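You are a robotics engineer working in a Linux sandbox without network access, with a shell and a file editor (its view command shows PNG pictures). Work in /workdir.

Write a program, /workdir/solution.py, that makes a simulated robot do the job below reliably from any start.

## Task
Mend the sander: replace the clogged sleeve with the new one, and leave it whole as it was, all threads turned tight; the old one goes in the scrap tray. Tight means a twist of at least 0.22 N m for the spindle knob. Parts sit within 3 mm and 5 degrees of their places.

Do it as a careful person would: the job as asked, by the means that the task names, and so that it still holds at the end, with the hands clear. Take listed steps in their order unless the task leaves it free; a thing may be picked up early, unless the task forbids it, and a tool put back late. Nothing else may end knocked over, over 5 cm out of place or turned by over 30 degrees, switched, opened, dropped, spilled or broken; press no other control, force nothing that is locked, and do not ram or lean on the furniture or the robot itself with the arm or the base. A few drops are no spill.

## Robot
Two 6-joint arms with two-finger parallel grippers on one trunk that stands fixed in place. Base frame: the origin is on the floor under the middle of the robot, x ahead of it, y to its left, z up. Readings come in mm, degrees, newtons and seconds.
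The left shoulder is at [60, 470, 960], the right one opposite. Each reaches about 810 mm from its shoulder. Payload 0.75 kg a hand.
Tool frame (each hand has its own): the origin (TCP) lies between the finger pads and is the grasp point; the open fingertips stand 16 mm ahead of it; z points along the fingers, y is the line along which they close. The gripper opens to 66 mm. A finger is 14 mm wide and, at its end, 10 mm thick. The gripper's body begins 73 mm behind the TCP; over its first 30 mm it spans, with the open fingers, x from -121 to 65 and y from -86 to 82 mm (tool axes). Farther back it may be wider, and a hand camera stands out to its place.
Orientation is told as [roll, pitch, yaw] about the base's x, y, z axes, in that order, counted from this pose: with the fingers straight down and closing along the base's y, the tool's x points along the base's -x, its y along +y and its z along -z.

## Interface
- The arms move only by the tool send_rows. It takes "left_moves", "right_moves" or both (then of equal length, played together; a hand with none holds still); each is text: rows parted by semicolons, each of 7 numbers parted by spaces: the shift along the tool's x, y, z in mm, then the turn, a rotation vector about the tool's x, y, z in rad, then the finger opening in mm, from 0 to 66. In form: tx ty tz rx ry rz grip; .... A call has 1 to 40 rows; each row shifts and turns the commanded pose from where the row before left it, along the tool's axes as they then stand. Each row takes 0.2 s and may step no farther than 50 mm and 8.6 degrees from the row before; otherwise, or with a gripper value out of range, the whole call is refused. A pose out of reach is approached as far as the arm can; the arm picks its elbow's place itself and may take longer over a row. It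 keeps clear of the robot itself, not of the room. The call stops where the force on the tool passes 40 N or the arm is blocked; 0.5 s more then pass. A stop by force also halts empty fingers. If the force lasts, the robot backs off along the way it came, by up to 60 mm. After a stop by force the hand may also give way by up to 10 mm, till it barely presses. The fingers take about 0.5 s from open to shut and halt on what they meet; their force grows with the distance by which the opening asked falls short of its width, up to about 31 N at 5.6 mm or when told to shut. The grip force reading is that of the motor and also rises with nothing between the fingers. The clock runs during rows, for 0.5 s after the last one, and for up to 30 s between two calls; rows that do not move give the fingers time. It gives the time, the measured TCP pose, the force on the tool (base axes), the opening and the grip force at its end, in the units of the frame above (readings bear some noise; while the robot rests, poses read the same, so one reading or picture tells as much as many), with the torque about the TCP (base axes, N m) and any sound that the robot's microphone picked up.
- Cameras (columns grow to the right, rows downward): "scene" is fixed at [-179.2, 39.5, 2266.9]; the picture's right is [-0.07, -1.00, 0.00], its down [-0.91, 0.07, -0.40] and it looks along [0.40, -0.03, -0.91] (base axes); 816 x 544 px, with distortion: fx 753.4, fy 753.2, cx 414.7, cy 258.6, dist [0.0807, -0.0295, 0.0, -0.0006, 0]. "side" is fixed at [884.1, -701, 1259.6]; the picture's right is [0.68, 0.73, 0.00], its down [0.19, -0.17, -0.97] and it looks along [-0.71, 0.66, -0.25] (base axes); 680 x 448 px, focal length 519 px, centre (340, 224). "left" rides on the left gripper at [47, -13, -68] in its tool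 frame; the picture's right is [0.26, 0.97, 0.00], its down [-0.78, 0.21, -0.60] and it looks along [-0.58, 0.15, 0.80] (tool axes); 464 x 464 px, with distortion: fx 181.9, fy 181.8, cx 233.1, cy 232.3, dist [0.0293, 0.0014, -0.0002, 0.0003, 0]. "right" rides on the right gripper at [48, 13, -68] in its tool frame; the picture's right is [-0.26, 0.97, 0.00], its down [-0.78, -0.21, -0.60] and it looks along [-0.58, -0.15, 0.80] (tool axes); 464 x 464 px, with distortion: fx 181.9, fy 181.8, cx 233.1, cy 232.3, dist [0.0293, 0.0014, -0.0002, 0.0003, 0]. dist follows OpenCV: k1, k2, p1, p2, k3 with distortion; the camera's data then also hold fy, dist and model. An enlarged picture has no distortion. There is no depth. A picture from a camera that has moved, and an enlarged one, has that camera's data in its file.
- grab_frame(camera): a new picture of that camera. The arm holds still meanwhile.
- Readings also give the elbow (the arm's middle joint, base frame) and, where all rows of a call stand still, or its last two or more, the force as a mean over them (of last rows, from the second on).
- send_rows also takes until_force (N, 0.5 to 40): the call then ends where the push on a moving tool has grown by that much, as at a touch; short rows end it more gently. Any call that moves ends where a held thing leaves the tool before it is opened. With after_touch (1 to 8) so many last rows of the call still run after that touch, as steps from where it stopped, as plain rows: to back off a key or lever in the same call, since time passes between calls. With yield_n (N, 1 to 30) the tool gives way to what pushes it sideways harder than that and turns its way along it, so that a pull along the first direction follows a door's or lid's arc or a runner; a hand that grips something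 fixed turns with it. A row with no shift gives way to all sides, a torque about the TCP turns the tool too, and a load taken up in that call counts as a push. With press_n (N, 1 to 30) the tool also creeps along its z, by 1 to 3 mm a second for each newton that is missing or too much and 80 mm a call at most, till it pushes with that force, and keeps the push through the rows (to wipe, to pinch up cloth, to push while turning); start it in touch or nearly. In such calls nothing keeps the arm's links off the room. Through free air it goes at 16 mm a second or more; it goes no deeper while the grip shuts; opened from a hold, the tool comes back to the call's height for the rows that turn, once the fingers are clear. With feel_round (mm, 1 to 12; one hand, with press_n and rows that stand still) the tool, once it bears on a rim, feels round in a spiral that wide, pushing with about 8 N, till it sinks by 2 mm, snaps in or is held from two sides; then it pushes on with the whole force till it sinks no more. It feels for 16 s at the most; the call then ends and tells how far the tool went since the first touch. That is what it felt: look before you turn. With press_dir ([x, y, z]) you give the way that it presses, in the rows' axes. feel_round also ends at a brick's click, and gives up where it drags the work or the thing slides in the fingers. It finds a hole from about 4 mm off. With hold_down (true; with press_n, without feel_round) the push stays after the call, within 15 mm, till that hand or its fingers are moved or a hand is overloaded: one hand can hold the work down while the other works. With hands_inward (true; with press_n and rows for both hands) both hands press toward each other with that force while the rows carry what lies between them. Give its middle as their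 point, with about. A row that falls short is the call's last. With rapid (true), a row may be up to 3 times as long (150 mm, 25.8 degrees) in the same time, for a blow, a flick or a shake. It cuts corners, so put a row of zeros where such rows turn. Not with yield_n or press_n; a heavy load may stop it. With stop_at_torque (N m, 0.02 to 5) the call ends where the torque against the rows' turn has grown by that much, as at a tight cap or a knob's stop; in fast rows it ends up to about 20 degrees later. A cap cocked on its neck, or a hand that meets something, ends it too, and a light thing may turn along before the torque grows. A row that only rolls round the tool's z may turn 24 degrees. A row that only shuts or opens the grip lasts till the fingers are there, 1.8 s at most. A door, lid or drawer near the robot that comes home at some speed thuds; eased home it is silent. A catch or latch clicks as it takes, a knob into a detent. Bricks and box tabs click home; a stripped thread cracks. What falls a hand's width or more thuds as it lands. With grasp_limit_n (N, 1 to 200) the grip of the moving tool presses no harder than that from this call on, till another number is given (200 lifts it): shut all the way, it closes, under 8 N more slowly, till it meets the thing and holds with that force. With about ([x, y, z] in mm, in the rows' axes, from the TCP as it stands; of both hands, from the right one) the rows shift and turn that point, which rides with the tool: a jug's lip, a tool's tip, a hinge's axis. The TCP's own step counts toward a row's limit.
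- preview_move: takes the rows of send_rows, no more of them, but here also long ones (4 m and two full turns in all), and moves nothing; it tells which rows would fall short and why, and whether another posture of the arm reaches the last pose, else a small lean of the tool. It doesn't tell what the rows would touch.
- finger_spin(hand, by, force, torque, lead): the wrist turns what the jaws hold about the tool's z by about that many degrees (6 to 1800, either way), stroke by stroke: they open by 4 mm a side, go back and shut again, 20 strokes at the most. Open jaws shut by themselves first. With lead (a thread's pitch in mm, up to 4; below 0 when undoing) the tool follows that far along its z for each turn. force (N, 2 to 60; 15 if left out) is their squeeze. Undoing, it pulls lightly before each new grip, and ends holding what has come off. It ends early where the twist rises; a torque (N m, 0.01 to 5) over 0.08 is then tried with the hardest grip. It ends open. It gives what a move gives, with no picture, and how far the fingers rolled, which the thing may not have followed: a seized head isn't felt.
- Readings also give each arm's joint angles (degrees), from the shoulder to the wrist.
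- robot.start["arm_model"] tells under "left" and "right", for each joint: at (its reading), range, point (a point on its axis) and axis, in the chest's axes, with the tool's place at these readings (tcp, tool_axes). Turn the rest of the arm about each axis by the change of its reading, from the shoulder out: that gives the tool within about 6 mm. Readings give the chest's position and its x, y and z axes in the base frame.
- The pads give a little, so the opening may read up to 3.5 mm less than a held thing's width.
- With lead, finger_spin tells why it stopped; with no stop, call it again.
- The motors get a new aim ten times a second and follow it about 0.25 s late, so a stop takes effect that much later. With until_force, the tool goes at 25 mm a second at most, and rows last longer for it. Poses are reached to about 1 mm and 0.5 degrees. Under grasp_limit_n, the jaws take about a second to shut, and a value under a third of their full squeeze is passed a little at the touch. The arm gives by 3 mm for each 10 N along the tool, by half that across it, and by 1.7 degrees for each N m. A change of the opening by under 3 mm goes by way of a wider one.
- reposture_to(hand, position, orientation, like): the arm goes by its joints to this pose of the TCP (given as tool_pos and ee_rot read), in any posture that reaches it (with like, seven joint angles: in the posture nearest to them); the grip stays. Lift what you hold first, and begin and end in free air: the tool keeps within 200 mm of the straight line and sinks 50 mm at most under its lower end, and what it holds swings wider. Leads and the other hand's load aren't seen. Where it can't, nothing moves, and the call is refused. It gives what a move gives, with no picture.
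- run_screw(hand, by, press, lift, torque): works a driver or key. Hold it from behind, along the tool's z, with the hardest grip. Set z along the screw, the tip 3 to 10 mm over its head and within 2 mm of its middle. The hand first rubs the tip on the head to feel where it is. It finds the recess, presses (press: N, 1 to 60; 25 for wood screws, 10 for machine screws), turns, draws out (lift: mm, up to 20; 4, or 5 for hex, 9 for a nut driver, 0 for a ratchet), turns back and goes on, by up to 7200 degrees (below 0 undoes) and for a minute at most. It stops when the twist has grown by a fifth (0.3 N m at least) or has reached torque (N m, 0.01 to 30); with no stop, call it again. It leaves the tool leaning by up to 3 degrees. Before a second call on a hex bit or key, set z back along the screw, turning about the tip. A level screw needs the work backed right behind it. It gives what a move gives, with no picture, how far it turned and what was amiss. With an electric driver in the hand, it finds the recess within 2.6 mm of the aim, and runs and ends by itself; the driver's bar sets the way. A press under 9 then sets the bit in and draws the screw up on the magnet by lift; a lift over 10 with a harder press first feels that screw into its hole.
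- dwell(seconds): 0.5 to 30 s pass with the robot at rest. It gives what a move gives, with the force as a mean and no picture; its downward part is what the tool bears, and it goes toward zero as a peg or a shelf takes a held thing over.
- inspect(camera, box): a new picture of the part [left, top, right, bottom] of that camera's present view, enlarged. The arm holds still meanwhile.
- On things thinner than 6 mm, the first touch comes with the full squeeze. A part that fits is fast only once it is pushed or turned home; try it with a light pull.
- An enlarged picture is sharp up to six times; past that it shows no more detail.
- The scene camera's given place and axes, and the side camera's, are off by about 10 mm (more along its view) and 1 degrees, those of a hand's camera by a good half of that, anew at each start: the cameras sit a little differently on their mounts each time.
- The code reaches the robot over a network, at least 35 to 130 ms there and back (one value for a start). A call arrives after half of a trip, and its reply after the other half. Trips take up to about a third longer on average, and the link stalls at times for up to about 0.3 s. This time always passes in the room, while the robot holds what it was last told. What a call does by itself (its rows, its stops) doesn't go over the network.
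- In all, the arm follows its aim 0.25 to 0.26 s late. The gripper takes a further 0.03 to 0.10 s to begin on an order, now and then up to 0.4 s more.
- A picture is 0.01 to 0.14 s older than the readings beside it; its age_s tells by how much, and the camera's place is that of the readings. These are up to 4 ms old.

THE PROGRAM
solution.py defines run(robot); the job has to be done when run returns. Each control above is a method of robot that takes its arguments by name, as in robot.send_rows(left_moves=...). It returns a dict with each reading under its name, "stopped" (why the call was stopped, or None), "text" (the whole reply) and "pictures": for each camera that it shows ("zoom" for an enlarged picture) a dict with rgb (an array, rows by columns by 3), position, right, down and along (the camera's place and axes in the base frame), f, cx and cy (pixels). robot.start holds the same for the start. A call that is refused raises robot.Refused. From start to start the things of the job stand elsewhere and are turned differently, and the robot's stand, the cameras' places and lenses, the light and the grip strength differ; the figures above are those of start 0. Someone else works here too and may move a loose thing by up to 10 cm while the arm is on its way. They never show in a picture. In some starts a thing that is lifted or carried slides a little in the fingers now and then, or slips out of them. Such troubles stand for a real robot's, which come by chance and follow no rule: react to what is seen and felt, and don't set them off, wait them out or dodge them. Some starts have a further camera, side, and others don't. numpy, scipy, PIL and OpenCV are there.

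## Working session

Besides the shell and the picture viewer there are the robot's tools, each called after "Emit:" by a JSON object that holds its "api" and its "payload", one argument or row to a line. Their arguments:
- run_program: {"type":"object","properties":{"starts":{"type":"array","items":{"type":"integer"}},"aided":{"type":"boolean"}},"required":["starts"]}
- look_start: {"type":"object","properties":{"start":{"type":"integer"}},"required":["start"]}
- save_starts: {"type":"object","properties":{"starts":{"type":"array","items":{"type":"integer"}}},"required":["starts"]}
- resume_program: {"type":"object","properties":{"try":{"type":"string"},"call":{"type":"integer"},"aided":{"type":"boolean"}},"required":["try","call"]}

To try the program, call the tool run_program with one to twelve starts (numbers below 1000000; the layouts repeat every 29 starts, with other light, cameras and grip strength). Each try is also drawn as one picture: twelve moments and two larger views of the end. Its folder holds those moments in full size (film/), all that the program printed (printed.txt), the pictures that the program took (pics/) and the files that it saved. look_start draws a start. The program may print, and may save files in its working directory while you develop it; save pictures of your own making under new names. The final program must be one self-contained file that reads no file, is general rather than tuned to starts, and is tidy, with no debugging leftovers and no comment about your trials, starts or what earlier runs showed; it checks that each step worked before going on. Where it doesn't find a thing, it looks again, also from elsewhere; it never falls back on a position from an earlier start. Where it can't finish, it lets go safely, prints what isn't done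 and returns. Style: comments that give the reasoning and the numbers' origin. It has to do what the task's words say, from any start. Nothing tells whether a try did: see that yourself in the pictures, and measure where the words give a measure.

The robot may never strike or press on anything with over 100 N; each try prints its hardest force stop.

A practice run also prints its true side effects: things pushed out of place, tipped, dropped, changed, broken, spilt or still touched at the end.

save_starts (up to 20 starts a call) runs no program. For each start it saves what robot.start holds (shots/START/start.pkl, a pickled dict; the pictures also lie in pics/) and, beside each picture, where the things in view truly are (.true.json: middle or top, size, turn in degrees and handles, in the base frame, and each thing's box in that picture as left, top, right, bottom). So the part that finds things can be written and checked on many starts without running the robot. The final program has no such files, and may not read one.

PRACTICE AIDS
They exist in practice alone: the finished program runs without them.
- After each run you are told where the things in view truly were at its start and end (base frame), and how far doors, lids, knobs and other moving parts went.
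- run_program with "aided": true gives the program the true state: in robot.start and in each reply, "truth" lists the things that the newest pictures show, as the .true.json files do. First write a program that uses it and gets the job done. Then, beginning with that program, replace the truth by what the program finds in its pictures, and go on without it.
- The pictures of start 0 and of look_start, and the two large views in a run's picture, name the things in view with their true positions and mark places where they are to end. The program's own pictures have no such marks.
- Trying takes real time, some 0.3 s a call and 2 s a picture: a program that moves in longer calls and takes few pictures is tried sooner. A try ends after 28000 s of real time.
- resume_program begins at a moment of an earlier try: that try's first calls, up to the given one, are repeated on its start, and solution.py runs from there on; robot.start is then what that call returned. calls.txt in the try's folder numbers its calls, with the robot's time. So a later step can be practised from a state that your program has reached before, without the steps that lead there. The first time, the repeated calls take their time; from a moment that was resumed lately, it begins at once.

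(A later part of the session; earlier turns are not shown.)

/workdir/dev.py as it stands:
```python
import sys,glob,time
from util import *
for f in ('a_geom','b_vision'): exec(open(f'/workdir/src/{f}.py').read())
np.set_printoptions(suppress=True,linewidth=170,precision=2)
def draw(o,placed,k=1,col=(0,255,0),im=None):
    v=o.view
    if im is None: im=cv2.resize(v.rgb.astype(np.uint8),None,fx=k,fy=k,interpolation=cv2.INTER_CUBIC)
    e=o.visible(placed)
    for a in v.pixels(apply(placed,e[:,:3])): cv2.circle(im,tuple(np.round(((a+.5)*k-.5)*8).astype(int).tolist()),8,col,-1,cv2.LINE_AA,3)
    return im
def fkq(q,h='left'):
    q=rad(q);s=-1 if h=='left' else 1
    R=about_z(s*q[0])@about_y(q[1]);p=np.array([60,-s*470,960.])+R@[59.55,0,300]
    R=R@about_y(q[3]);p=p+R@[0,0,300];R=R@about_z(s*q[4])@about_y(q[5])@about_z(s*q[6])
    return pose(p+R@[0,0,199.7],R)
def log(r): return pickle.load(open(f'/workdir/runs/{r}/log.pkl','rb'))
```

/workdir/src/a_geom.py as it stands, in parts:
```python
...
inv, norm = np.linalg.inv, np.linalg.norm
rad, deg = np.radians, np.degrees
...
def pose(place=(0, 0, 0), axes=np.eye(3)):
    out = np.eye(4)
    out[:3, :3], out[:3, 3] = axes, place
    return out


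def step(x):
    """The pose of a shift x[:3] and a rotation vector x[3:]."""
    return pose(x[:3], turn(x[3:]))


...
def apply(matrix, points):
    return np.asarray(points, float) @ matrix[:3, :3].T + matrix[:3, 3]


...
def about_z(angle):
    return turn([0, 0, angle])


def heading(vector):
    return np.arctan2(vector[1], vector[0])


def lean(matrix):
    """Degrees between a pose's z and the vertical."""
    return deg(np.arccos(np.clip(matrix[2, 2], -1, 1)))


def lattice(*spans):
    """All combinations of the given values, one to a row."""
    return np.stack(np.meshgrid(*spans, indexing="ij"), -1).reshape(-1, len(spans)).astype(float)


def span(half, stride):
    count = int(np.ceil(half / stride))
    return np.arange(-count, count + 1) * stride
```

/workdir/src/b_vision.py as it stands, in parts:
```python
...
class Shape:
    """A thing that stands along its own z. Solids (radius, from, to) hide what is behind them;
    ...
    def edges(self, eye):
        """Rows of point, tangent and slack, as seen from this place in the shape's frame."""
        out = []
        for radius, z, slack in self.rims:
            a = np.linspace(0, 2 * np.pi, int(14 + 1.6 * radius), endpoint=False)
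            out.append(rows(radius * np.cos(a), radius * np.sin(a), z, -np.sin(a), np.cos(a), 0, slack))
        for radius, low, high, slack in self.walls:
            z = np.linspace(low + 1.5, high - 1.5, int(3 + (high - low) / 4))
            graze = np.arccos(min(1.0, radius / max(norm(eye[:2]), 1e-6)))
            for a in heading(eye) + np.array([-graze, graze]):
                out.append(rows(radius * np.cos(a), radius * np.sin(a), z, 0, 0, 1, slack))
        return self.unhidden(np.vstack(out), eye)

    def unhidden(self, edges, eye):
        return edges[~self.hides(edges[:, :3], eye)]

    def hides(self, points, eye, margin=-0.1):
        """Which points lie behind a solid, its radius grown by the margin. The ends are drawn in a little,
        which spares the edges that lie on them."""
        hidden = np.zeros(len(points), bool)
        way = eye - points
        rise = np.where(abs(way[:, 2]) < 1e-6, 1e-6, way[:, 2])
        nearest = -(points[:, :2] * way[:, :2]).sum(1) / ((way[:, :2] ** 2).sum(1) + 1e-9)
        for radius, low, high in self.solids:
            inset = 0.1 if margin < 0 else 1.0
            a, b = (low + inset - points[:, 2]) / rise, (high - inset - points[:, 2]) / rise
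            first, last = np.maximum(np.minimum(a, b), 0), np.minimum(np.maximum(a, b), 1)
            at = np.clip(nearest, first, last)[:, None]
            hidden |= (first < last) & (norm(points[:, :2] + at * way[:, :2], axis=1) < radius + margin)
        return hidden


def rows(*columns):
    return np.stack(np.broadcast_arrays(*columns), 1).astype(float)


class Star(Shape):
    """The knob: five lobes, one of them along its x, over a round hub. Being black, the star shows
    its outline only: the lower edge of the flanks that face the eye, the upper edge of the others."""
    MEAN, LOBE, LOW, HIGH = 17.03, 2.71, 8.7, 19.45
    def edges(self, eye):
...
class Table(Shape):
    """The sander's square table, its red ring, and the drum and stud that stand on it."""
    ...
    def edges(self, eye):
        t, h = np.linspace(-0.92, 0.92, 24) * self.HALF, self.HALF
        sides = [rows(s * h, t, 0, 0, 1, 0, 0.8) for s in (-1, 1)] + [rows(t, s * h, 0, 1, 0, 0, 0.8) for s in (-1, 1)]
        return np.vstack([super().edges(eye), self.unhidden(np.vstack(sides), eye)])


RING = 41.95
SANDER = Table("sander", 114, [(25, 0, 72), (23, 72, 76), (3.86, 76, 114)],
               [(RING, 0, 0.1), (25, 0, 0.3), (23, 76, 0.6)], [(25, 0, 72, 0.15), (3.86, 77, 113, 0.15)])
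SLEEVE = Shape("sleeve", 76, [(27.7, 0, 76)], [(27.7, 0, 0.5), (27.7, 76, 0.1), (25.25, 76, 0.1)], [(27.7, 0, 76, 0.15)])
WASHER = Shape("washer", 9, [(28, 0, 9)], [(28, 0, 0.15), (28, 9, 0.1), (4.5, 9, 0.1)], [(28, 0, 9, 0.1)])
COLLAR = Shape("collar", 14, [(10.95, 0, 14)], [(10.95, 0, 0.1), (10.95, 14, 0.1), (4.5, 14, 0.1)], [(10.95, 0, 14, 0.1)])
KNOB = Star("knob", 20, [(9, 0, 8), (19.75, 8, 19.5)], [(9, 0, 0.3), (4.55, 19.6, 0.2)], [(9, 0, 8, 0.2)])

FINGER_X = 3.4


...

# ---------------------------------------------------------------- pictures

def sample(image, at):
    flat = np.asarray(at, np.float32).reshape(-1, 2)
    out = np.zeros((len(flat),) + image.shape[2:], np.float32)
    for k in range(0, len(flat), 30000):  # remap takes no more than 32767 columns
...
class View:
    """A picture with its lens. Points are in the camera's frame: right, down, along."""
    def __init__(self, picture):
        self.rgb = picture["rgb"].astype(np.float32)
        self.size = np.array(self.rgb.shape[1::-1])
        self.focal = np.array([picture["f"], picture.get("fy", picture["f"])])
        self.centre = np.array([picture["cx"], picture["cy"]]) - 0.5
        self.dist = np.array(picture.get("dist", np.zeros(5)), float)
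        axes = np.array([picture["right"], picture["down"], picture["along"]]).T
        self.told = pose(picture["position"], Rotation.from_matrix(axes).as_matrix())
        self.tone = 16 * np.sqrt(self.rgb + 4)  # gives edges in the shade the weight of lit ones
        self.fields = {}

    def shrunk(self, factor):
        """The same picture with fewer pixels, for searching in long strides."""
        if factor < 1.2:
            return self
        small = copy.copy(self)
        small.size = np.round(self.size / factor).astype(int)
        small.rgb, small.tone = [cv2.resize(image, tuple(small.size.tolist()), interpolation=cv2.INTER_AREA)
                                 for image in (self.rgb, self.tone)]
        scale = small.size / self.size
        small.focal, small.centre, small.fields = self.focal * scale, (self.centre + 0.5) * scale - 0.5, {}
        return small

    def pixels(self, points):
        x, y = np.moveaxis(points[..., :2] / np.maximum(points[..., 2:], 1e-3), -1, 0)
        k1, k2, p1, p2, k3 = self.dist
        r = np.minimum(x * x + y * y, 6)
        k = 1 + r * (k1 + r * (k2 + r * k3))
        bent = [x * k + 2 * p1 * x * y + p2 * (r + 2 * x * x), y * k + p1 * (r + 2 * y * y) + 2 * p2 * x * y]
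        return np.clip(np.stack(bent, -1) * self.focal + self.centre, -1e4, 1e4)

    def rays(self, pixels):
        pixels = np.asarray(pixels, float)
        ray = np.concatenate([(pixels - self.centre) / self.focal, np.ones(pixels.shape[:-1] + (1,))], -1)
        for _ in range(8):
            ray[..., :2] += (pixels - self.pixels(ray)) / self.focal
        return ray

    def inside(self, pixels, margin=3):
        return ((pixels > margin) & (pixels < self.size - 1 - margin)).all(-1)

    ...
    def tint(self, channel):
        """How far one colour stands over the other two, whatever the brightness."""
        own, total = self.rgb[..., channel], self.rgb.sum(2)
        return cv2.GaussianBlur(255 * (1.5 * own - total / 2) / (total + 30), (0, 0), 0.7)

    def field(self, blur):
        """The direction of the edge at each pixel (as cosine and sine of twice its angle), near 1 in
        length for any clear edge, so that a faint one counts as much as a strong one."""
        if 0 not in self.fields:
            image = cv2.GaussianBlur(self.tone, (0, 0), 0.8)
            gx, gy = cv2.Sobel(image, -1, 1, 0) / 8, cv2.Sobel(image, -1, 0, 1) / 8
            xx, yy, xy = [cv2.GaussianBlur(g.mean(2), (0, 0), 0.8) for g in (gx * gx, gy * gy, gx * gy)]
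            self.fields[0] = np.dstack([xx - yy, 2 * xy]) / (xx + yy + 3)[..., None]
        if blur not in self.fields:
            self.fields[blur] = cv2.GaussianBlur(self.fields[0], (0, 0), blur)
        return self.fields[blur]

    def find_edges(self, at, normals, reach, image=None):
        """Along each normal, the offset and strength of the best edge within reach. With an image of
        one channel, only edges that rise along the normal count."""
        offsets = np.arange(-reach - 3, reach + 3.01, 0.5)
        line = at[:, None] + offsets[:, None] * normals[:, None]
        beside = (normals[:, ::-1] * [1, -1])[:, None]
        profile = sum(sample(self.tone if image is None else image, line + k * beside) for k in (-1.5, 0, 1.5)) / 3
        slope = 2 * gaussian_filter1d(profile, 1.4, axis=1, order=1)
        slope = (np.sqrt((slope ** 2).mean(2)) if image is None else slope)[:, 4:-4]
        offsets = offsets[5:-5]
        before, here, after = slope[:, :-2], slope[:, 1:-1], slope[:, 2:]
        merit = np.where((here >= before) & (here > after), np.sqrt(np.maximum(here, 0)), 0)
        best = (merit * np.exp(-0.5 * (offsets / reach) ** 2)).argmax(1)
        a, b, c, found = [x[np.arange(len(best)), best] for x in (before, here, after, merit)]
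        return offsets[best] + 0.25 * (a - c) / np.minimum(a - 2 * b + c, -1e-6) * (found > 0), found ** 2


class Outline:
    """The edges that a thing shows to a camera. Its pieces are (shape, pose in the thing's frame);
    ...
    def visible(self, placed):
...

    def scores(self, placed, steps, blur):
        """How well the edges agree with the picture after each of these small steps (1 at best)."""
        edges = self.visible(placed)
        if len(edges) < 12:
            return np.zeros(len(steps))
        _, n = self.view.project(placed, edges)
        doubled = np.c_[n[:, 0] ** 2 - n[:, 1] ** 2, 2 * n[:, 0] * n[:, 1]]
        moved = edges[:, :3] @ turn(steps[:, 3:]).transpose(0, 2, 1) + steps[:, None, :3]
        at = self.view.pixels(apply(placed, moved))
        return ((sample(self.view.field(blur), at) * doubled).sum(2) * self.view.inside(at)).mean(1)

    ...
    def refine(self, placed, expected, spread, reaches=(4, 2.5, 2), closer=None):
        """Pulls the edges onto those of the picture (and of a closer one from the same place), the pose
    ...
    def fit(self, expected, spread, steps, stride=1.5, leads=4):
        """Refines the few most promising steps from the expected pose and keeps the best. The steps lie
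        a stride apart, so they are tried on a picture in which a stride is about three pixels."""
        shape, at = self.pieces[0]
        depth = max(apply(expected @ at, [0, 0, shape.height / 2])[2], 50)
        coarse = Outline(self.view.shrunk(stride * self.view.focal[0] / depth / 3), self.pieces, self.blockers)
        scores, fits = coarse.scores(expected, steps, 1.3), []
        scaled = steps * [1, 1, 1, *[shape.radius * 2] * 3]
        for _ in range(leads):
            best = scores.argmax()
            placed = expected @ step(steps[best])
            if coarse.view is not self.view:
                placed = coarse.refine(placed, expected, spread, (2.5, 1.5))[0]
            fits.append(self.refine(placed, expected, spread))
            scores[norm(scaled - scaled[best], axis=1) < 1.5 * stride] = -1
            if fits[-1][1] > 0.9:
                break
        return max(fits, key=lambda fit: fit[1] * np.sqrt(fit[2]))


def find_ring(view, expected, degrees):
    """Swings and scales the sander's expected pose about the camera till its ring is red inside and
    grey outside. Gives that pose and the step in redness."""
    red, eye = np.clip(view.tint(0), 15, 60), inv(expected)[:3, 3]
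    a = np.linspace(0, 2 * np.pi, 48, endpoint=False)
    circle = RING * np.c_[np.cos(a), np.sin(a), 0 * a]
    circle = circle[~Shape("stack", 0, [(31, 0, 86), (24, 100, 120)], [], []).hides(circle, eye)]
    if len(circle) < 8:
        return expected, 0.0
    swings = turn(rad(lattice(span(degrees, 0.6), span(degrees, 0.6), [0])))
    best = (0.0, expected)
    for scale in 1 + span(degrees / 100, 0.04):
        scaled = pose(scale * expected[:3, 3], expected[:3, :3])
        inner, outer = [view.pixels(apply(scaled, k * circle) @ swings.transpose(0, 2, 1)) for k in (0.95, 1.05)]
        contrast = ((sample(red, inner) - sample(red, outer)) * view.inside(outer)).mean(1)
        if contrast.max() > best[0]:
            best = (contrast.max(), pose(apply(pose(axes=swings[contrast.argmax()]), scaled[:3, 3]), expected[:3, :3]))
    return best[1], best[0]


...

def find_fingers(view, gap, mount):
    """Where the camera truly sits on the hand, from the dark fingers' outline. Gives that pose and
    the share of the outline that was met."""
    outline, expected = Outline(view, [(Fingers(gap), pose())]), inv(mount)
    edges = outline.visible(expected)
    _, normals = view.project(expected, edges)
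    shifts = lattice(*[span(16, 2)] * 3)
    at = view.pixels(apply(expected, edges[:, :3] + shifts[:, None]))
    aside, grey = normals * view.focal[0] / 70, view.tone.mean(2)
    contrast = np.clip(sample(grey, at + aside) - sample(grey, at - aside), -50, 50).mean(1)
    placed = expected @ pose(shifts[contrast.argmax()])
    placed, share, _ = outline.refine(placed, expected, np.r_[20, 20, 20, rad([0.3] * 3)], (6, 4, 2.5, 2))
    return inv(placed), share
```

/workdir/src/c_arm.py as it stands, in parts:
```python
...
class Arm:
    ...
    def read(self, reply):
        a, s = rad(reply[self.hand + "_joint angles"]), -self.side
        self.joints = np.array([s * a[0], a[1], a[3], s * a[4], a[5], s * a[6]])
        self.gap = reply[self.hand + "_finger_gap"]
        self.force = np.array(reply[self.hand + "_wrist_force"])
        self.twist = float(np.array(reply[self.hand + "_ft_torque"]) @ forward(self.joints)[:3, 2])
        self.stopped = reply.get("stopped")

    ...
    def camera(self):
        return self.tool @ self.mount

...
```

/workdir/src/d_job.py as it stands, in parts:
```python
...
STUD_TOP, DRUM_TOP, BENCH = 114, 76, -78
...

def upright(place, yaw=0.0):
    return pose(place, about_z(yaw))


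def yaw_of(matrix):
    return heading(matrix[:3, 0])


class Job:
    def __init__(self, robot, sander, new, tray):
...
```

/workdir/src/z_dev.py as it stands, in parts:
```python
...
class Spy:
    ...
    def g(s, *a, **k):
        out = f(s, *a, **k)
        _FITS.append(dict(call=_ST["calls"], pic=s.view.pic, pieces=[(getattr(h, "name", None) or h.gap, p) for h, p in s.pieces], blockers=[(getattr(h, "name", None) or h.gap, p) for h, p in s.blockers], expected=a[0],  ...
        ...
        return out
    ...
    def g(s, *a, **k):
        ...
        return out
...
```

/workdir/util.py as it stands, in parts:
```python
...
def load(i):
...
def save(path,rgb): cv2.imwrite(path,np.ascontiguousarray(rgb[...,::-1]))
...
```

View /workdir/v/f.png

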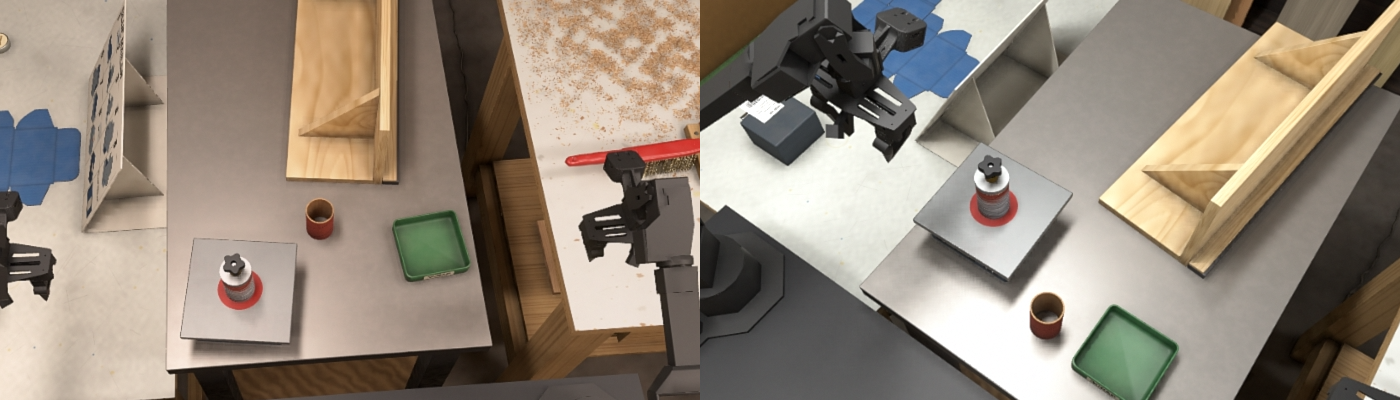

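```bash
cd /workdir && grep -o 'range": \[\[.\{0,160\}' runs/003_start0/printed.txt | cut -c1-170; python - <<'EOF'
from dev import *
def ray(i,px,sh):
    s,T=load(i);v=View(s['pictures']['scene']);d=v.told[:3,:3]@v.rays(np.array(px,float));return v.told[:3,3]+sh,d/norm(d)
def tri(a,b):
    A=0;B=0
    for o,d in (a,b): M=np.eye(3)-np.outer(d,d);A=A+M;B=B+M@o
    return np.linalg.solve(A,B)
for n,p,q in (('stand top',(210,170),(375,92)),('stand foot',(182,232),(318,138)),('fence top',(485,130),(616,205)),('fence base',(386,178),(500,200))):
    print(n,tri(ray(0,p,0),ray(6,q,np.array([50,50,0]))))
EOF
```

```text
range": [[-175.0, 175.0], [-104.0, 70.0], [0.0, 0.0], [2.0, 178.0], [-175.0, 175.0], [-105.0, 126.0], [-175.0, 175.0]], "point": [[60.0, 470.0, -48.1], [60.0, 470.0, 0.0]
range": [[-175.0, 175.0], [-104.0, 70.0], [0.0, 0.0], [2.0, 178.0], [-175.0, 175.0], [-105.0, 126.0], [-175.0, 175.0]], "point": [[60.0, -470.0, -48.0], [60.0, -470.0, 0.
stand top [746.28 430.53 795.32]
stand foot [642.19 523.11 680.85]
fence top [ 628.78 -157.35 1041.64]
fence base [662.6   40.58 826.78]
```

```bash
cd /workdir && python - <<'EOF'
from dev import *
def ray(i,px):
    s,T=load(i);v=View(s['pictures']['scene']);d=v.told[:3,:3]@v.rays(np.array(px,float));return v.told[:3,3],d/norm(d)
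def hit(r,ax,val): return r[0]+r[1]*(val-r[0][ax])/r[1][ax]
for i,foot,top,ff,ft in ((0,(182,232),(210,170),(486,183),(485,130)),(6,(318,138),(375,92),(598,272),(616,205))):
    a=hit(ray(i,foot),2,885);b=hit(ray(i,top),0,a[0]);c=hit(ray(i,ff),2,888);d=hit(ray(i,ft),0,c[0]);print(i,a,b,c,d,load(i)[1]['spindle sander']['centre'])
EOF
```

```text
0 [521.48 459.5  885.  ] [ 521.48  346.72 1116.93] [ 589.46 -166.26  888.  ] [ 589.46 -146.77 1087.48] [357.0, 145.0, 984.0]
6 [503.7  352.96 885.  ] [ 503.7   193.4  1119.43] [ 556.65 -242.84  888.  ] [ 556.65 -210.86 1085.64] [419.0, 121.0, 984.0]
```

```bash
cd /workdir && python - <<'EOF'
from dev import *
def ray(i,px,sh):
    s,T=load(i);v=View(s['pictures']['scene']);d=v.told[:3,:3]@v.rays(np.array(px,float));return v.told[:3,3]+sh,d/norm(d)
def tri(a,b):
    A=0;B=0
    for o,d in (a,b): M=np.eye(3)-np.outer(d,d);A=A+M;B=B+M@o
    return np.linalg.solve(A,B)
for n,p,q in (('stand top',(210,170),(375,92)),('stand foot',(182,232),(318,138)),('fence top',(485,130),(616,205)),('fence base',(386,178),(500,200))):
    print(n,tri(ray(0,p,0),ray(6,q,np.array([33,77,0]))))
EOF
```

```text
stand top [682.9  408.66 880.34]
stand foot [583.33 492.41 779.15]
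fence top [ 546.53 -136.05 1149.09]
fence base [582.5   41.44 947.9 ]
```

```bash
cd /workdir && python - <<'EOF'
s=open('src/b_vision.py').read()
s=s.replace('''        return hidden


def rows(''','''        return hidden

    def distance(self, points):
        """How near these points come to the shape, or to what it stands on."""
        across = norm(points[:, :2], axis=1)
        return min(np.hypot(np.maximum(across - radius, 0), np.maximum(points[:, 2] - high, 0)).min()
                   for radius, _, high in self.solids)


def rows(''',1)
s=s.replace('''        for _ in range(leads):
            best = scores.argmax()
''','''        for lead in range(leads + 1):
            # Most often nothing has moved, so the step nearest to none is always given a try.
            best = norm(scaled, axis=1).argmin() if lead == 1 else scores.argmax()
''')
s=s.replace('''        self.fields = {}

    def shrunk''','''        self.cached_field = None

    def shrunk''')
s=s.replace("small.focal, small.centre, small.fields = self.focal * scale, (self.centre + 0.5) * scale - 0.5, {}","small.focal, small.centre, small.cached_field = self.focal * scale, (self.centre + 0.5) * scale - 0.5, None")
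a=s.index('    def field(self');b=s.index('    def find_edges')
s=s[:a]+'''    def blobs(self, channel, level):
        """The outlines of the patches in which one colour stands out, the largest first."""
        mask = cv2.morphologyEx((self.tint(channel) > level).astype(np.uint8), cv2.MORPH_OPEN, np.ones((3, 3), np.uint8))
        found = [c for c in cv2.findContours(mask, cv2.RETR_EXTERNAL, cv2.CHAIN_APPROX_NONE)[0] if cv2.contourArea(c) > 40]
        return [c[:, 0].astype(np.float32) for c in sorted(found, key=cv2.contourArea, reverse=True)]

    def on_plane(self, camera, pixels, height):
        """Where the rays of these pixels meet a level plane, the camera having this pose."""
        way = self.rays(pixels) @ camera[:3, :3].T
        return camera[:3, 3] + way * (height - camera[2, 3]) / np.minimum(way[..., 2:], -0.05)

    def field(self):
        """The direction of the edge at each pixel (as cosine and sine of twice its angle), near 1 in
        length for any clear edge, so that a faint one counts as much as a strong one."""
        if self.cached_field is None:
            image = cv2.GaussianBlur(self.tone, (0, 0), 0.8)
            gx, gy = cv2.Sobel(image, -1, 1, 0) / 8, cv2.Sobel(image, -1, 0, 1) / 8
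            xx, yy, xy = [cv2.GaussianBlur(g.mean(2), (0, 0), 0.8) for g in (gx * gx, gy * gy, gx * gy)]
            self.cached_field = cv2.GaussianBlur(np.dstack([xx - yy, 2 * xy]) / (xx + yy + 3)[..., None], (0, 0), 1.3)
        return self.cached_field

'''+s[b:]
s=s.replace("def scores(self, placed, steps, blur)","def scores(self, placed, steps)").replace("self.view.field(blur)","self.view.field()").replace("coarse.scores(expected, steps, 1.3)","coarse.scores(expected, steps)")
s=s.replace("red, eye = np.clip(view.tint(0), 15, 60)","red, eye = np.clip(view.tint(RED), 15, 60)")
s=s.replace('''# ---------------------------------------------------------------- pictures
''','''# ---------------------------------------------------------------- pictures

RED, GREEN = 0, 1

''')
s=s.replace('''def find_fingers(''','''def survey_sander(outline):
    """The sander anywhere in a picture whose camera knows which way is up. Each red patch is tried as
    the ring, whose width gives the distance; the table may be turned any way. Gives its pose or None."""
    view, fits = outline.view, []
    for blob in view.blobs(RED, 45)[:8]:
        centre, radius = cv2.minEnclosingCircle(blob)
        expected = pose(view.rays(centre) * RING * view.focal[0] / radius, view.told[:3, :3].T)
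        expected, contrast = find_ring(view, expected, 0.6, 0.15)
        for yaw in rad(span(40, 10)) if contrast > 15 else ():
            turned = expected @ upright([0, 0, 0], yaw)
            grid = lattice(span(0.06, 0.01), rad(span(5, 1)))
            steps = np.c_[grid[:, :1] * inv(turned)[:3, 3], np.zeros((len(grid), 2)), grid[:, 1]]
            fits.append(outline.fit(turned, np.r_[40, 40, 60, rad([1, 1, 10])], steps, leads=1))
    placed, share, count = max(fits, key=lambda fit: fit[1] * fit[2], default=(None, 0, 0))
    return placed if share > 0.6 and count > 120 else None


def find_tray(view, camera):
    """The middle of the tray's floor, or None: a green square of the tray's size. It need not show whole."""
    rims = [view.on_plane(camera, blob, BENCH + TRAY_HEIGHT * 2 / 3)[:, :2] for blob in view.blobs(GREEN, 14)]
    for rim in rims:
        near = np.vstack([other for other in rims if norm(other.mean(0) - rim.mean(0)) < TRAY_WIDTH])
        for points in (rim, near):
            middle, sides, _ = cv2.minAreaRect(points.astype(np.float32))
            if all(-12 < side - TRAY_WIDTH < 25 for side in sides):
                return np.r_[middle, BENCH + TRAY_FLOOR]
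    return None


def find_fingers(''')
s=s.replace("def find_ring(view, expected, degrees):","def find_ring(view, expected, degrees, stride=0.6):").replace("lattice(span(degrees, 0.6), span(degrees, 0.6), [0])","lattice(span(degrees, stride), span(degrees, stride), [0])")
s=s.replace("RING = 41.95\n","RING, DRUM_TOP, STUD_TOP, BENCH = 41.95, 76, 114, -78\nTRAY_WIDTH, TRAY_HEIGHT, TRAY_FLOOR = 130, 30, 4\n")
open('src/b_vision.py','w').write(s)
s=open('src/a_geom.py').read()
s=s.replace('''def lean(matrix)''','''def upright(place, yaw=0.0):
    return pose(place, about_z(yaw))


def yaw_of(matrix):
    return heading(matrix[:3, 0])


def lean(matrix)''')
open('src/a_geom.py','w').write(s)
EOF
cat > t3.py <<'EOF'
from dev import *
import time
for i in range(40):
    s,T=load(i);v=View(s['pictures']['scene']);t=time.time()
    pcs=[(SANDER,pose()),(SLEEVE,pose()),(WASHER,pose([0,0,77]))]
    o=Outline(v,pcs,[]);P=survey_sander(o)
    if P is None: print(i,'NONE');continue
    W=v.told@P;S=T['spindle sander'];WT=upright([*S['centre'][:2],966],rad(S['yaw']+90));cam=inv(P)
    tr=find_tray(v,cam);_,sh,c=o.refine(P,P,np.ones(6)*.001)
    print(i,'%.2f/%d'%(sh,c),(W[:3,3]-WT[:3,3]).round(0),deg(yaw_of(W)-yaw_of(WT)).round(1),lean(W).round(1),'tray',None if tr is None else (tr-apply(inv(WT),T['tray']['top'])).round(0),len(v.blobs(RED,45)),'%.1fs'%(time.time()-t))
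EOF
python t3.py
```

```text
0 0.77/287 [-10.  -4.  -7.] 0.5 0.4 tray [-3. -2.  0.] 17 0.9s
1 0.77/289 [16. 20. -5.] 0.6 0.9 tray [-4.  1.  0.] 2 1.3s
2 0.72/268 [  0.   2. -20.] -0.1 0.6 tray [-1. -5.  0.] 5 1.5s
3 0.78/294 [  3. -16. -16.] -0.5 1.1 tray [ 5. -3.  0.] 6 1.4s
4 0.80/304 [-16.   7.   7.] 0.6 0.9 tray [ 1. -3.  0.] 4 1.2s
5 0.81/310 [ -0.  -0. -14.] -1.1 0.1 tray [ 9. -2.  0.] 3 0.9s
6 0.77/295 [  6. -14.  -1.] -0.4 0.5 tray [-2. -2.  0.] 9 1.5s
7 0.75/284 [-8. 11.  0.] 0.5 1.2 tray [-2. -1.  0.] 2 1.2s
8 0.78/287 [ 0.  4. -9.] 0.4 0.6 tray [-2. -2.  0.] 8 1.3s
9 0.73/277 [ -3. -17.   1.] 1.9 0.3 tray [-6. -0.  0.] 3 1.7s
10 0.80/294 [-6. -2. -6.] -0.3 1.0 tray [ 1. -4.  0.] 3 1.7s
11 0.74/278 [-16.   1.   1.] -0.1 0.6 tray [ 3. -2.  0.] 6 1.0s
12 0.72/269 [  4.  -4. -24.] 0.2 1.0 tray [-0. -6.  0.] 2 1.0s
13 0.74/280 [-27.  -2.  17.] -0.4 1.5 tray [-0. -3.  0.] 7 1.1s
14 0.74/278 [-10.   5. -10.] -0.3 0.8 tray [-0. -2.  0.] 7 1.4s
15 0.76/285 [13. -8.  4.] 0.2 0.5 tray [-3. -5.  0.] 4 1.6s
16 0.75/281 [-9.  7. -4.] 0.3 0.5 tray [-1. -1.  0.] 7 1.8s
17 0.80/305 [ 6. -4.  4.] 0.2 0.2 tray [ 1. -1.  0.] 5 1.6s
18 0.76/283 [-3.  9.  4.] 1.5 0.8 tray [-4. -5.  0.] 7 1.6s
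19 0.70/263 [ 4. 14.  0.] 0.2 1.1 tray [-2. -3.  0.] 7 2.0s
20 0.67/252 [-10.   7. -25.] 0.4 0.7 tray [-2. -4.  0.] 7 1.8s
21 0.82/313 [11. -0.  4.] 0.1 1.0 tray [-0. -4.  0.] 4 1.8s
22 NONE
23 0.75/281 [  6.  11. -19.] -0.2 1.1 tray [ 0. -2.  0.] 3 1.7s
24 0.87/325 [-5. -2. -7.] -0.3 0.1 tray None 19 1.3s
25 0.77/290 [14. 14. 15.] -1.1 1.7 tray [4. 0. 0.] 8 1.4s
26 0.80/300 [19. -4.  2.] -0.4 0.7 tray [0. 1. 0.] 8 1.3s
27 0.74/277 [-17. -17. -35.] 0.4 0.3 tray [ 0. -3.  0.] 9 1.3s
28 0.76/283 [ 3. 18.  0.] 0.6 0.9 tray [ 3. -1.  0.] 11 1.5s
29 0.70/264 [ -4. -14.  -6.] 0.6 0.6 tray [-3. -9.  0.] 2 1.3s
30 0.76/288 [-7. -4. -2.] 0.8 0.4 tray [-4. -1.  0.] 14 1.5s
31 0.76/289 [ -5. -13.   3.] 0.2 0.6 tray [-2. -2.  0.] 7 1.2s
32 NONE
33 0.73/274 [  1.   4. -22.] 1.8 0.0 tray [-8. -2.  0.] 2 1.3s
34 0.82/314 [ 18. -12.  -6.] 0.4 0.6 tray [-5. -3.  0.] 4 1.3s
35 0.76/285 [-16.   4.   0.] 0.3 0.7 tray [-1. -1.  0.] 2 1.2s
36 0.78/296 [  8. -13.  -8.] -0.0 0.4 tray [-2. -3.  0.] 10 1.5s
37 0.88/330 [11. -4.  9.] 1.0 0.8 tray None 21 0.8s
38 0.74/276 [-33.   1.  -8.] 0.7 1.6 tray [-3. -2.  0.] 6 0.7s
39 0.81/299 [ 14.   2. -13.] -2.0 1.1 tray [ 0. -4.  0.] 4 1.3s
```

```bash
cd /workdir && python - <<'EOF'
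from dev import *
ims=[]
for i in (22,32,24,37):
    s,T=load(i);v=View(s['pictures']['scene']);im=s['pictures']['scene']['rgb'].copy()
    for b in v.blobs(RED,45): cv2.polylines(im,[b.astype(np.int32)],True,(0,255,255),1)
    for b in v.blobs(GREEN,14): cv2.polylines(im,[b.astype(np.int32)],True,(255,0,255),1)
    ims.append(cv2.resize(im,(680,453),interpolation=cv2.INTER_AREA))
save('v/f.png',grid(ims,2))
EOF
```

```text
(no output)
```

View /workdir/v/f.png

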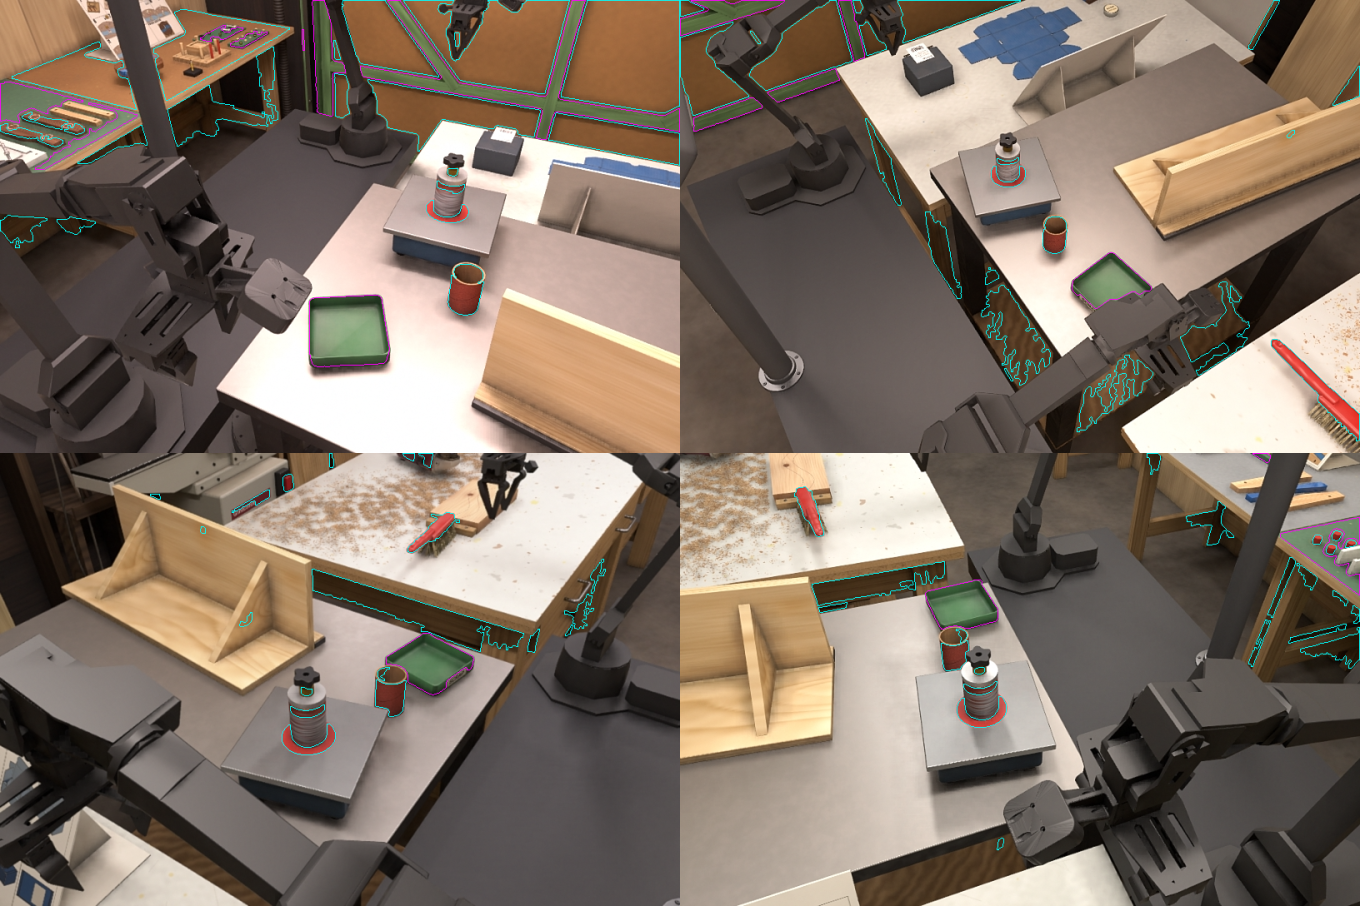

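```bash
cd /workdir && python - <<'EOF'
s=open('src/b_vision.py').read()
s=s.replace('''        out = []
        for radius, z, slack in self.rims:''','''        out = [np.zeros((0, 7))]
        for radius, z, slack in self.rims:''')
s=s.replace('''        return np.vstack([super().edges(eye), self.unhidden(np.vstack(sides), eye)])
''','''        return np.vstack([super().edges(eye), self.unhidden(np.vstack(sides), eye)])

    def hides(self, points, eye, margin=-0.1):
        crossing = points[:, :2] + (eye[:2] - points[:, :2]) * points[:, 2:] / (points[:, 2:] - eye[2] + 1e-9)
        under = (points[:, 2] < -15) & (abs(crossing).max(1, initial=0) < self.HALF)
        return under | super().hides(points, eye, margin)
''')
s=s.replace('''FINGER_X = 3.4
''','''KNOB_BULK = Shape("knob", 20, [(11, 0, 8), (21, 8, 24)], [], [])  # where its turn and height are not known

FINGER_X = 3.4
''')
s=s.replace('''    def blobs(self, channel, level):
        """The outlines of the patches in which one colour stands out, the largest first."""
        mask = cv2.morphologyEx((self.tint(channel) > level).astype(np.uint8), cv2.MORPH_OPEN, np.ones((3, 3), np.uint8))
''','''    def shows(self, channel):
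        """Where one colour leads both others clearly. Wood is reddish too, but far more green than blue."""
        rgb = cv2.GaussianBlur(self.rgb, (0, 0), 0.8)
        others = np.delete(rgb, channel, 2)
        lead = rgb[..., channel] - others.max(2) - (np.ptp(others, axis=2) if channel == RED else 0)
        return lead > (0.10 if channel == RED else 0.025) * (rgb.sum(2) + 30)

    def blobs(self, channel):
        """The outlines of the patches in which one colour stands out, the largest first."""
        mask = cv2.morphologyEx(self.shows(channel).astype(np.uint8), cv2.MORPH_OPEN, np.ones((3, 3), np.uint8))
''')
s=s.replace("view.blobs(RED, 45)[:8]","view.blobs(RED)[:12]")
a=s.index('def find_tray');b=s.index('def find_fingers')
s=s[:a]+'''def find_tray(view, camera):
    """The middle of the tray's floor, or None. Cast on the bench and on the plane of the rim, its green
    silhouette gives two shadows; what they share is its footprint, which must be a square of its size."""
    blobs = view.blobs(GREEN)[:12]
    middles = [view.on_plane(camera, blob.mean(0), BENCH) for blob in blobs]
    for blob, middle in zip(blobs, middles):
        pieces = [other for other, at in zip(blobs, middles) if norm(at - middle) < TRAY_WIDTH]
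        for points in (blob, np.vstack(pieces)):
            shadows = [cv2.convexHull(view.on_plane(camera, points, z)[:, :2].astype(np.float32))
                       for z in (BENCH, BENCH + TRAY_HEIGHT)]
            area, footprint = cv2.intersectConvexConvex(*shadows)
            if area > 0.6 * TRAY_WIDTH ** 2:
                centre, sides, _ = cv2.minAreaRect(footprint)
                if all(abs(side - TRAY_WIDTH) < 15 for side in sides) and norm(centre) < 800:
                    return np.r_[centre, BENCH + TRAY_FLOOR]
    return None


def scan(outline, camera, around, reach):
    """Poses in which a part may stand on the sander's table or on the bench, within reach of a place,
    the likeliest first. A part looks much the same within a cell of 35 mm."""
    shape, view = outline.pieces[0][0], outline.view
    yaws = rad([0, 18, 36, 54]) if shape is KNOB else [0]
    coarse = Outline(view.shrunk(view.focal[0] / norm(camera[:3, 3] - around) / 1.2), outline.pieces, outline.blockers)
    steps, leads = lattice(span(17.5, 2.5), span(17.5, 2.5), *[[0]] * 4), []
    for x, y in around[:2] + lattice(*[span(reach, 35)] * 2):
        out = max(abs(x), abs(y)) - Table.HALF
        for z in [0] * bool(out < 15) + [BENCH] * bool(out > -40):
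            for yaw in yaws:
                placed = inv(camera) @ upright([x, y, z], yaw)
                if placed[2, 3] > 30 and view.inside(view.pixels(placed[:3, 3]), -40):
                    scores = coarse.scores(placed, steps) * len(coarse.visible(placed)) ** 0.25
                    leads.append((scores.max(), placed @ step(steps[scores.argmax()])))
    spread = np.r_[6, 6, 3, rad([1, 1, 15 if shape is KNOB else 0.01])]
    fits = [outline.fit(placed, spread, lattice(*[span(3, 1.5)] * 3, [0], [0], [0]), leads=1)
            for _, placed in sorted(leads, key=lambda lead: -lead[0])[:10]]
    return [camera @ placed for placed, share, count in sorted(fits, key=lambda fit: -fit[1] ** 2 * np.sqrt(fit[2]))
            if share > 0.72 and count >= 30]


'''+s[b:]
open('src/b_vision.py','w').write(s)
EOF
cat > t3.py <<'EOF'
from dev import *
import time
from multiprocessing import Pool
def one(i):
    s,T=load(i);v=View(s['pictures']['scene']);t=time.time()
    pcs=[(SANDER,pose()),(SLEEVE,pose()),(WASHER,pose([0,0,77])),(COLLAR,pose([0,0,86])),(KNOB_BULK,pose([0,0,100]))]
    o=Outline(v,pcs,[]);P=survey_sander(o)
    if P is None: return '%d NONE'%i
    W=v.told@P;S=T['spindle sander'];WT=upright([*S['centre'][:2],966],rad(S['yaw']+90));cam=inv(P)
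    tr=find_tray(v,cam);_,sh,c=o.refine(P,P,np.ones(6)*.001);t1=time.time()
    sl=scan(Outline(v,[(SLEEVE,pose())],[(h,P@a) for h,a in pcs]),cam,np.array([0,0,BENCH]),400)
    e=[(x[:3,3]-apply(inv(WT),T['new sleeve']['centre'])+[0,0,38]).round(0) for x in sl]
    return ' '.join(map(str,(i,'%.2f'%sh,(W[:3,3]-WT[:3,3]).round(0),'tray',None if tr is None else (tr-apply(inv(WT),T['tray']['top'])).round(0)[:2],'sl',e[:1],sum(norm(x)>15 for x in e),'%.1fs %.1fs'%(t1-t,time.time()-t1))))
print('\n'.join(Pool(4).map(one,range(40))))
EOF
nproc; OMP_NUM_THREADS=1 python t3.py | sed 's/array//g'
```

```text
2
0 0.85 [-12.  -4.  -0.] tray [ 0. -0.] sl [] 0 2.0s 11.8s
1 0.87 [16. 20. -6.] tray [-3. -0.] sl [] 0 3.0s 10.1s
2 0.78 [ -1.  -1. -10.] tray [-7. -1.] sl [] 0 3.0s 10.4s
3 0.86 [  3. -16. -15.] tray [ 6. -4.] sl [] 0 4.1s 12.0s
4 0.88 [-16.   5.  11.] tray [-3. -1.] sl [([-2., -0., -0.])] 0 2.8s 10.8s
5 0.91 [ -0.   2. -19.] tray [-1. -5.] sl [([-2., -4.,  1.])] 0 2.9s 11.2s
6 0.84 [  6. -14.  -1.] tray [-1. -2.] sl [] 0 4.0s 11.6s
7 0.83 [-8. 13. -3.] tray [-6. -2.] sl [([-3., -2., -0.])] 0 3.4s 10.9s
8 0.84 [ 0.  4. -9.] tray [-2. -2.] sl [] 0 2.9s 9.6s
9 0.82 [ -3. -16.   0.] tray [-7. -1.] sl [] 0 4.1s 11.7s
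10 0.89 [-6. -2. -5.] tray [ 3. -6.] sl [] 0 3.1s 8.7s
11 0.82 [-16.   1.   1.] tray [ 4. -2.] sl [] 0 3.1s 9.4s
12 0.79 [  4.  -7. -16.] tray [ 7. -6.] sl [] 0 2.1s 10.8s
13 0.82 [-26.  -3.  19.] tray [-3. -1.] sl [] 0 3.5s 7.4s
14 0.84 [-11.   5. -10.] tray [ 0. -2.] sl [] 0 2.9s 10.2s
15 0.84 [12. -9.  8.] tray [3. 1.] sl [] 0 3.5s 7.4s
16 0.80 [-9.  7. -4.] tray [ 0. -1.] sl [] 0 2.9s 11.4s
17 0.89 [ 6. -5.  4.] tray [ 0. -0.] sl [] 0 3.2s 9.5s
18 0.82 [-4.  8.  9.] tray [-0. -3.] sl [] 0 3.5s 8.8s
19 0.76 [ 4. 14. -0.] tray [5. 4.] sl [] 0 3.2s 9.8s
20 0.73 [ -9.   8. -30.] tray [ 1. -5.] sl [] 0 3.5s 10.1s
21 0.89 [13.  3. -4.] tray [-3. -5.] sl [] 0 3.5s 11.5s
22 0.92 [15. 11. 19.] tray [ 4. -2.] sl [([ 2., -0.,  0.])] 1 2.1s 10.5s
23 0.81 [  7.  11. -20.] tray [ 6. -4.] sl [] 0 3.0s 9.2s
24 0.95 [-5. -1. -7.] tray [ 1. -4.] sl [([ 78., 196.,  78.])] 1 3.3s 9.5s
25 0.85 [13. 14. 14.] tray [ 2. -1.] sl [] 0 2.5s 8.1s
26 0.89 [18. -4.  3.] tray [1. 1.] sl [] 0 3.6s 11.6s
27 0.84 [-17. -17. -35.] tray [ 1. -3.] sl [] 0 3.3s 8.0s
28 0.83 [ 3. 18.  0.] tray [ 4. -1.] sl [([ 2., -1., -1.])] 0 3.3s 12.0s
29 0.75 [ -4. -12. -12.] tray [ 1. -9.] sl [] 0 3.9s 12.8s
30 0.85 [-8. -5.  2.] tray [ 1. -2.] sl [] 0 2.9s 9.4s
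31 0.84 [ -5. -13.   3.] tray [-0. -2.] sl [] 0 3.2s 12.9s
32 0.81 [ 6. 42. -5.] tray [-5.  2.] sl [([-3., -2., -1.])] 0 1.5s 12.7s
33 0.78 [  1.   4. -22.] tray [-8. -3.] sl [] 0 1.9s 10.5s
34 0.90 [ 18. -12.  -6.] tray [-5. -2.] sl [([-4., -2.,  0.])] 0 3.0s 12.2s
35 0.83 [-16.   4.   1.] tray [-2. -1.] sl [] 0 4.2s 9.7s
36 0.88 [  8. -13.  -8.] tray [-1. -3.] sl [] 0 3.1s 9.6s
37 0.97 [11. -3. 10.] tray [-5. -1.] sl [([-2.,  0., -0.])] 1 1.6s 4.9s
38 0.81 [-33.   1.  -8.] tray [-3. -2.] sl [] 0 1.1s 5.5s
39 0.89 [ 14.   1. -14.] tray [-2. -5.] sl [] 0 2.9s 5.3s
```

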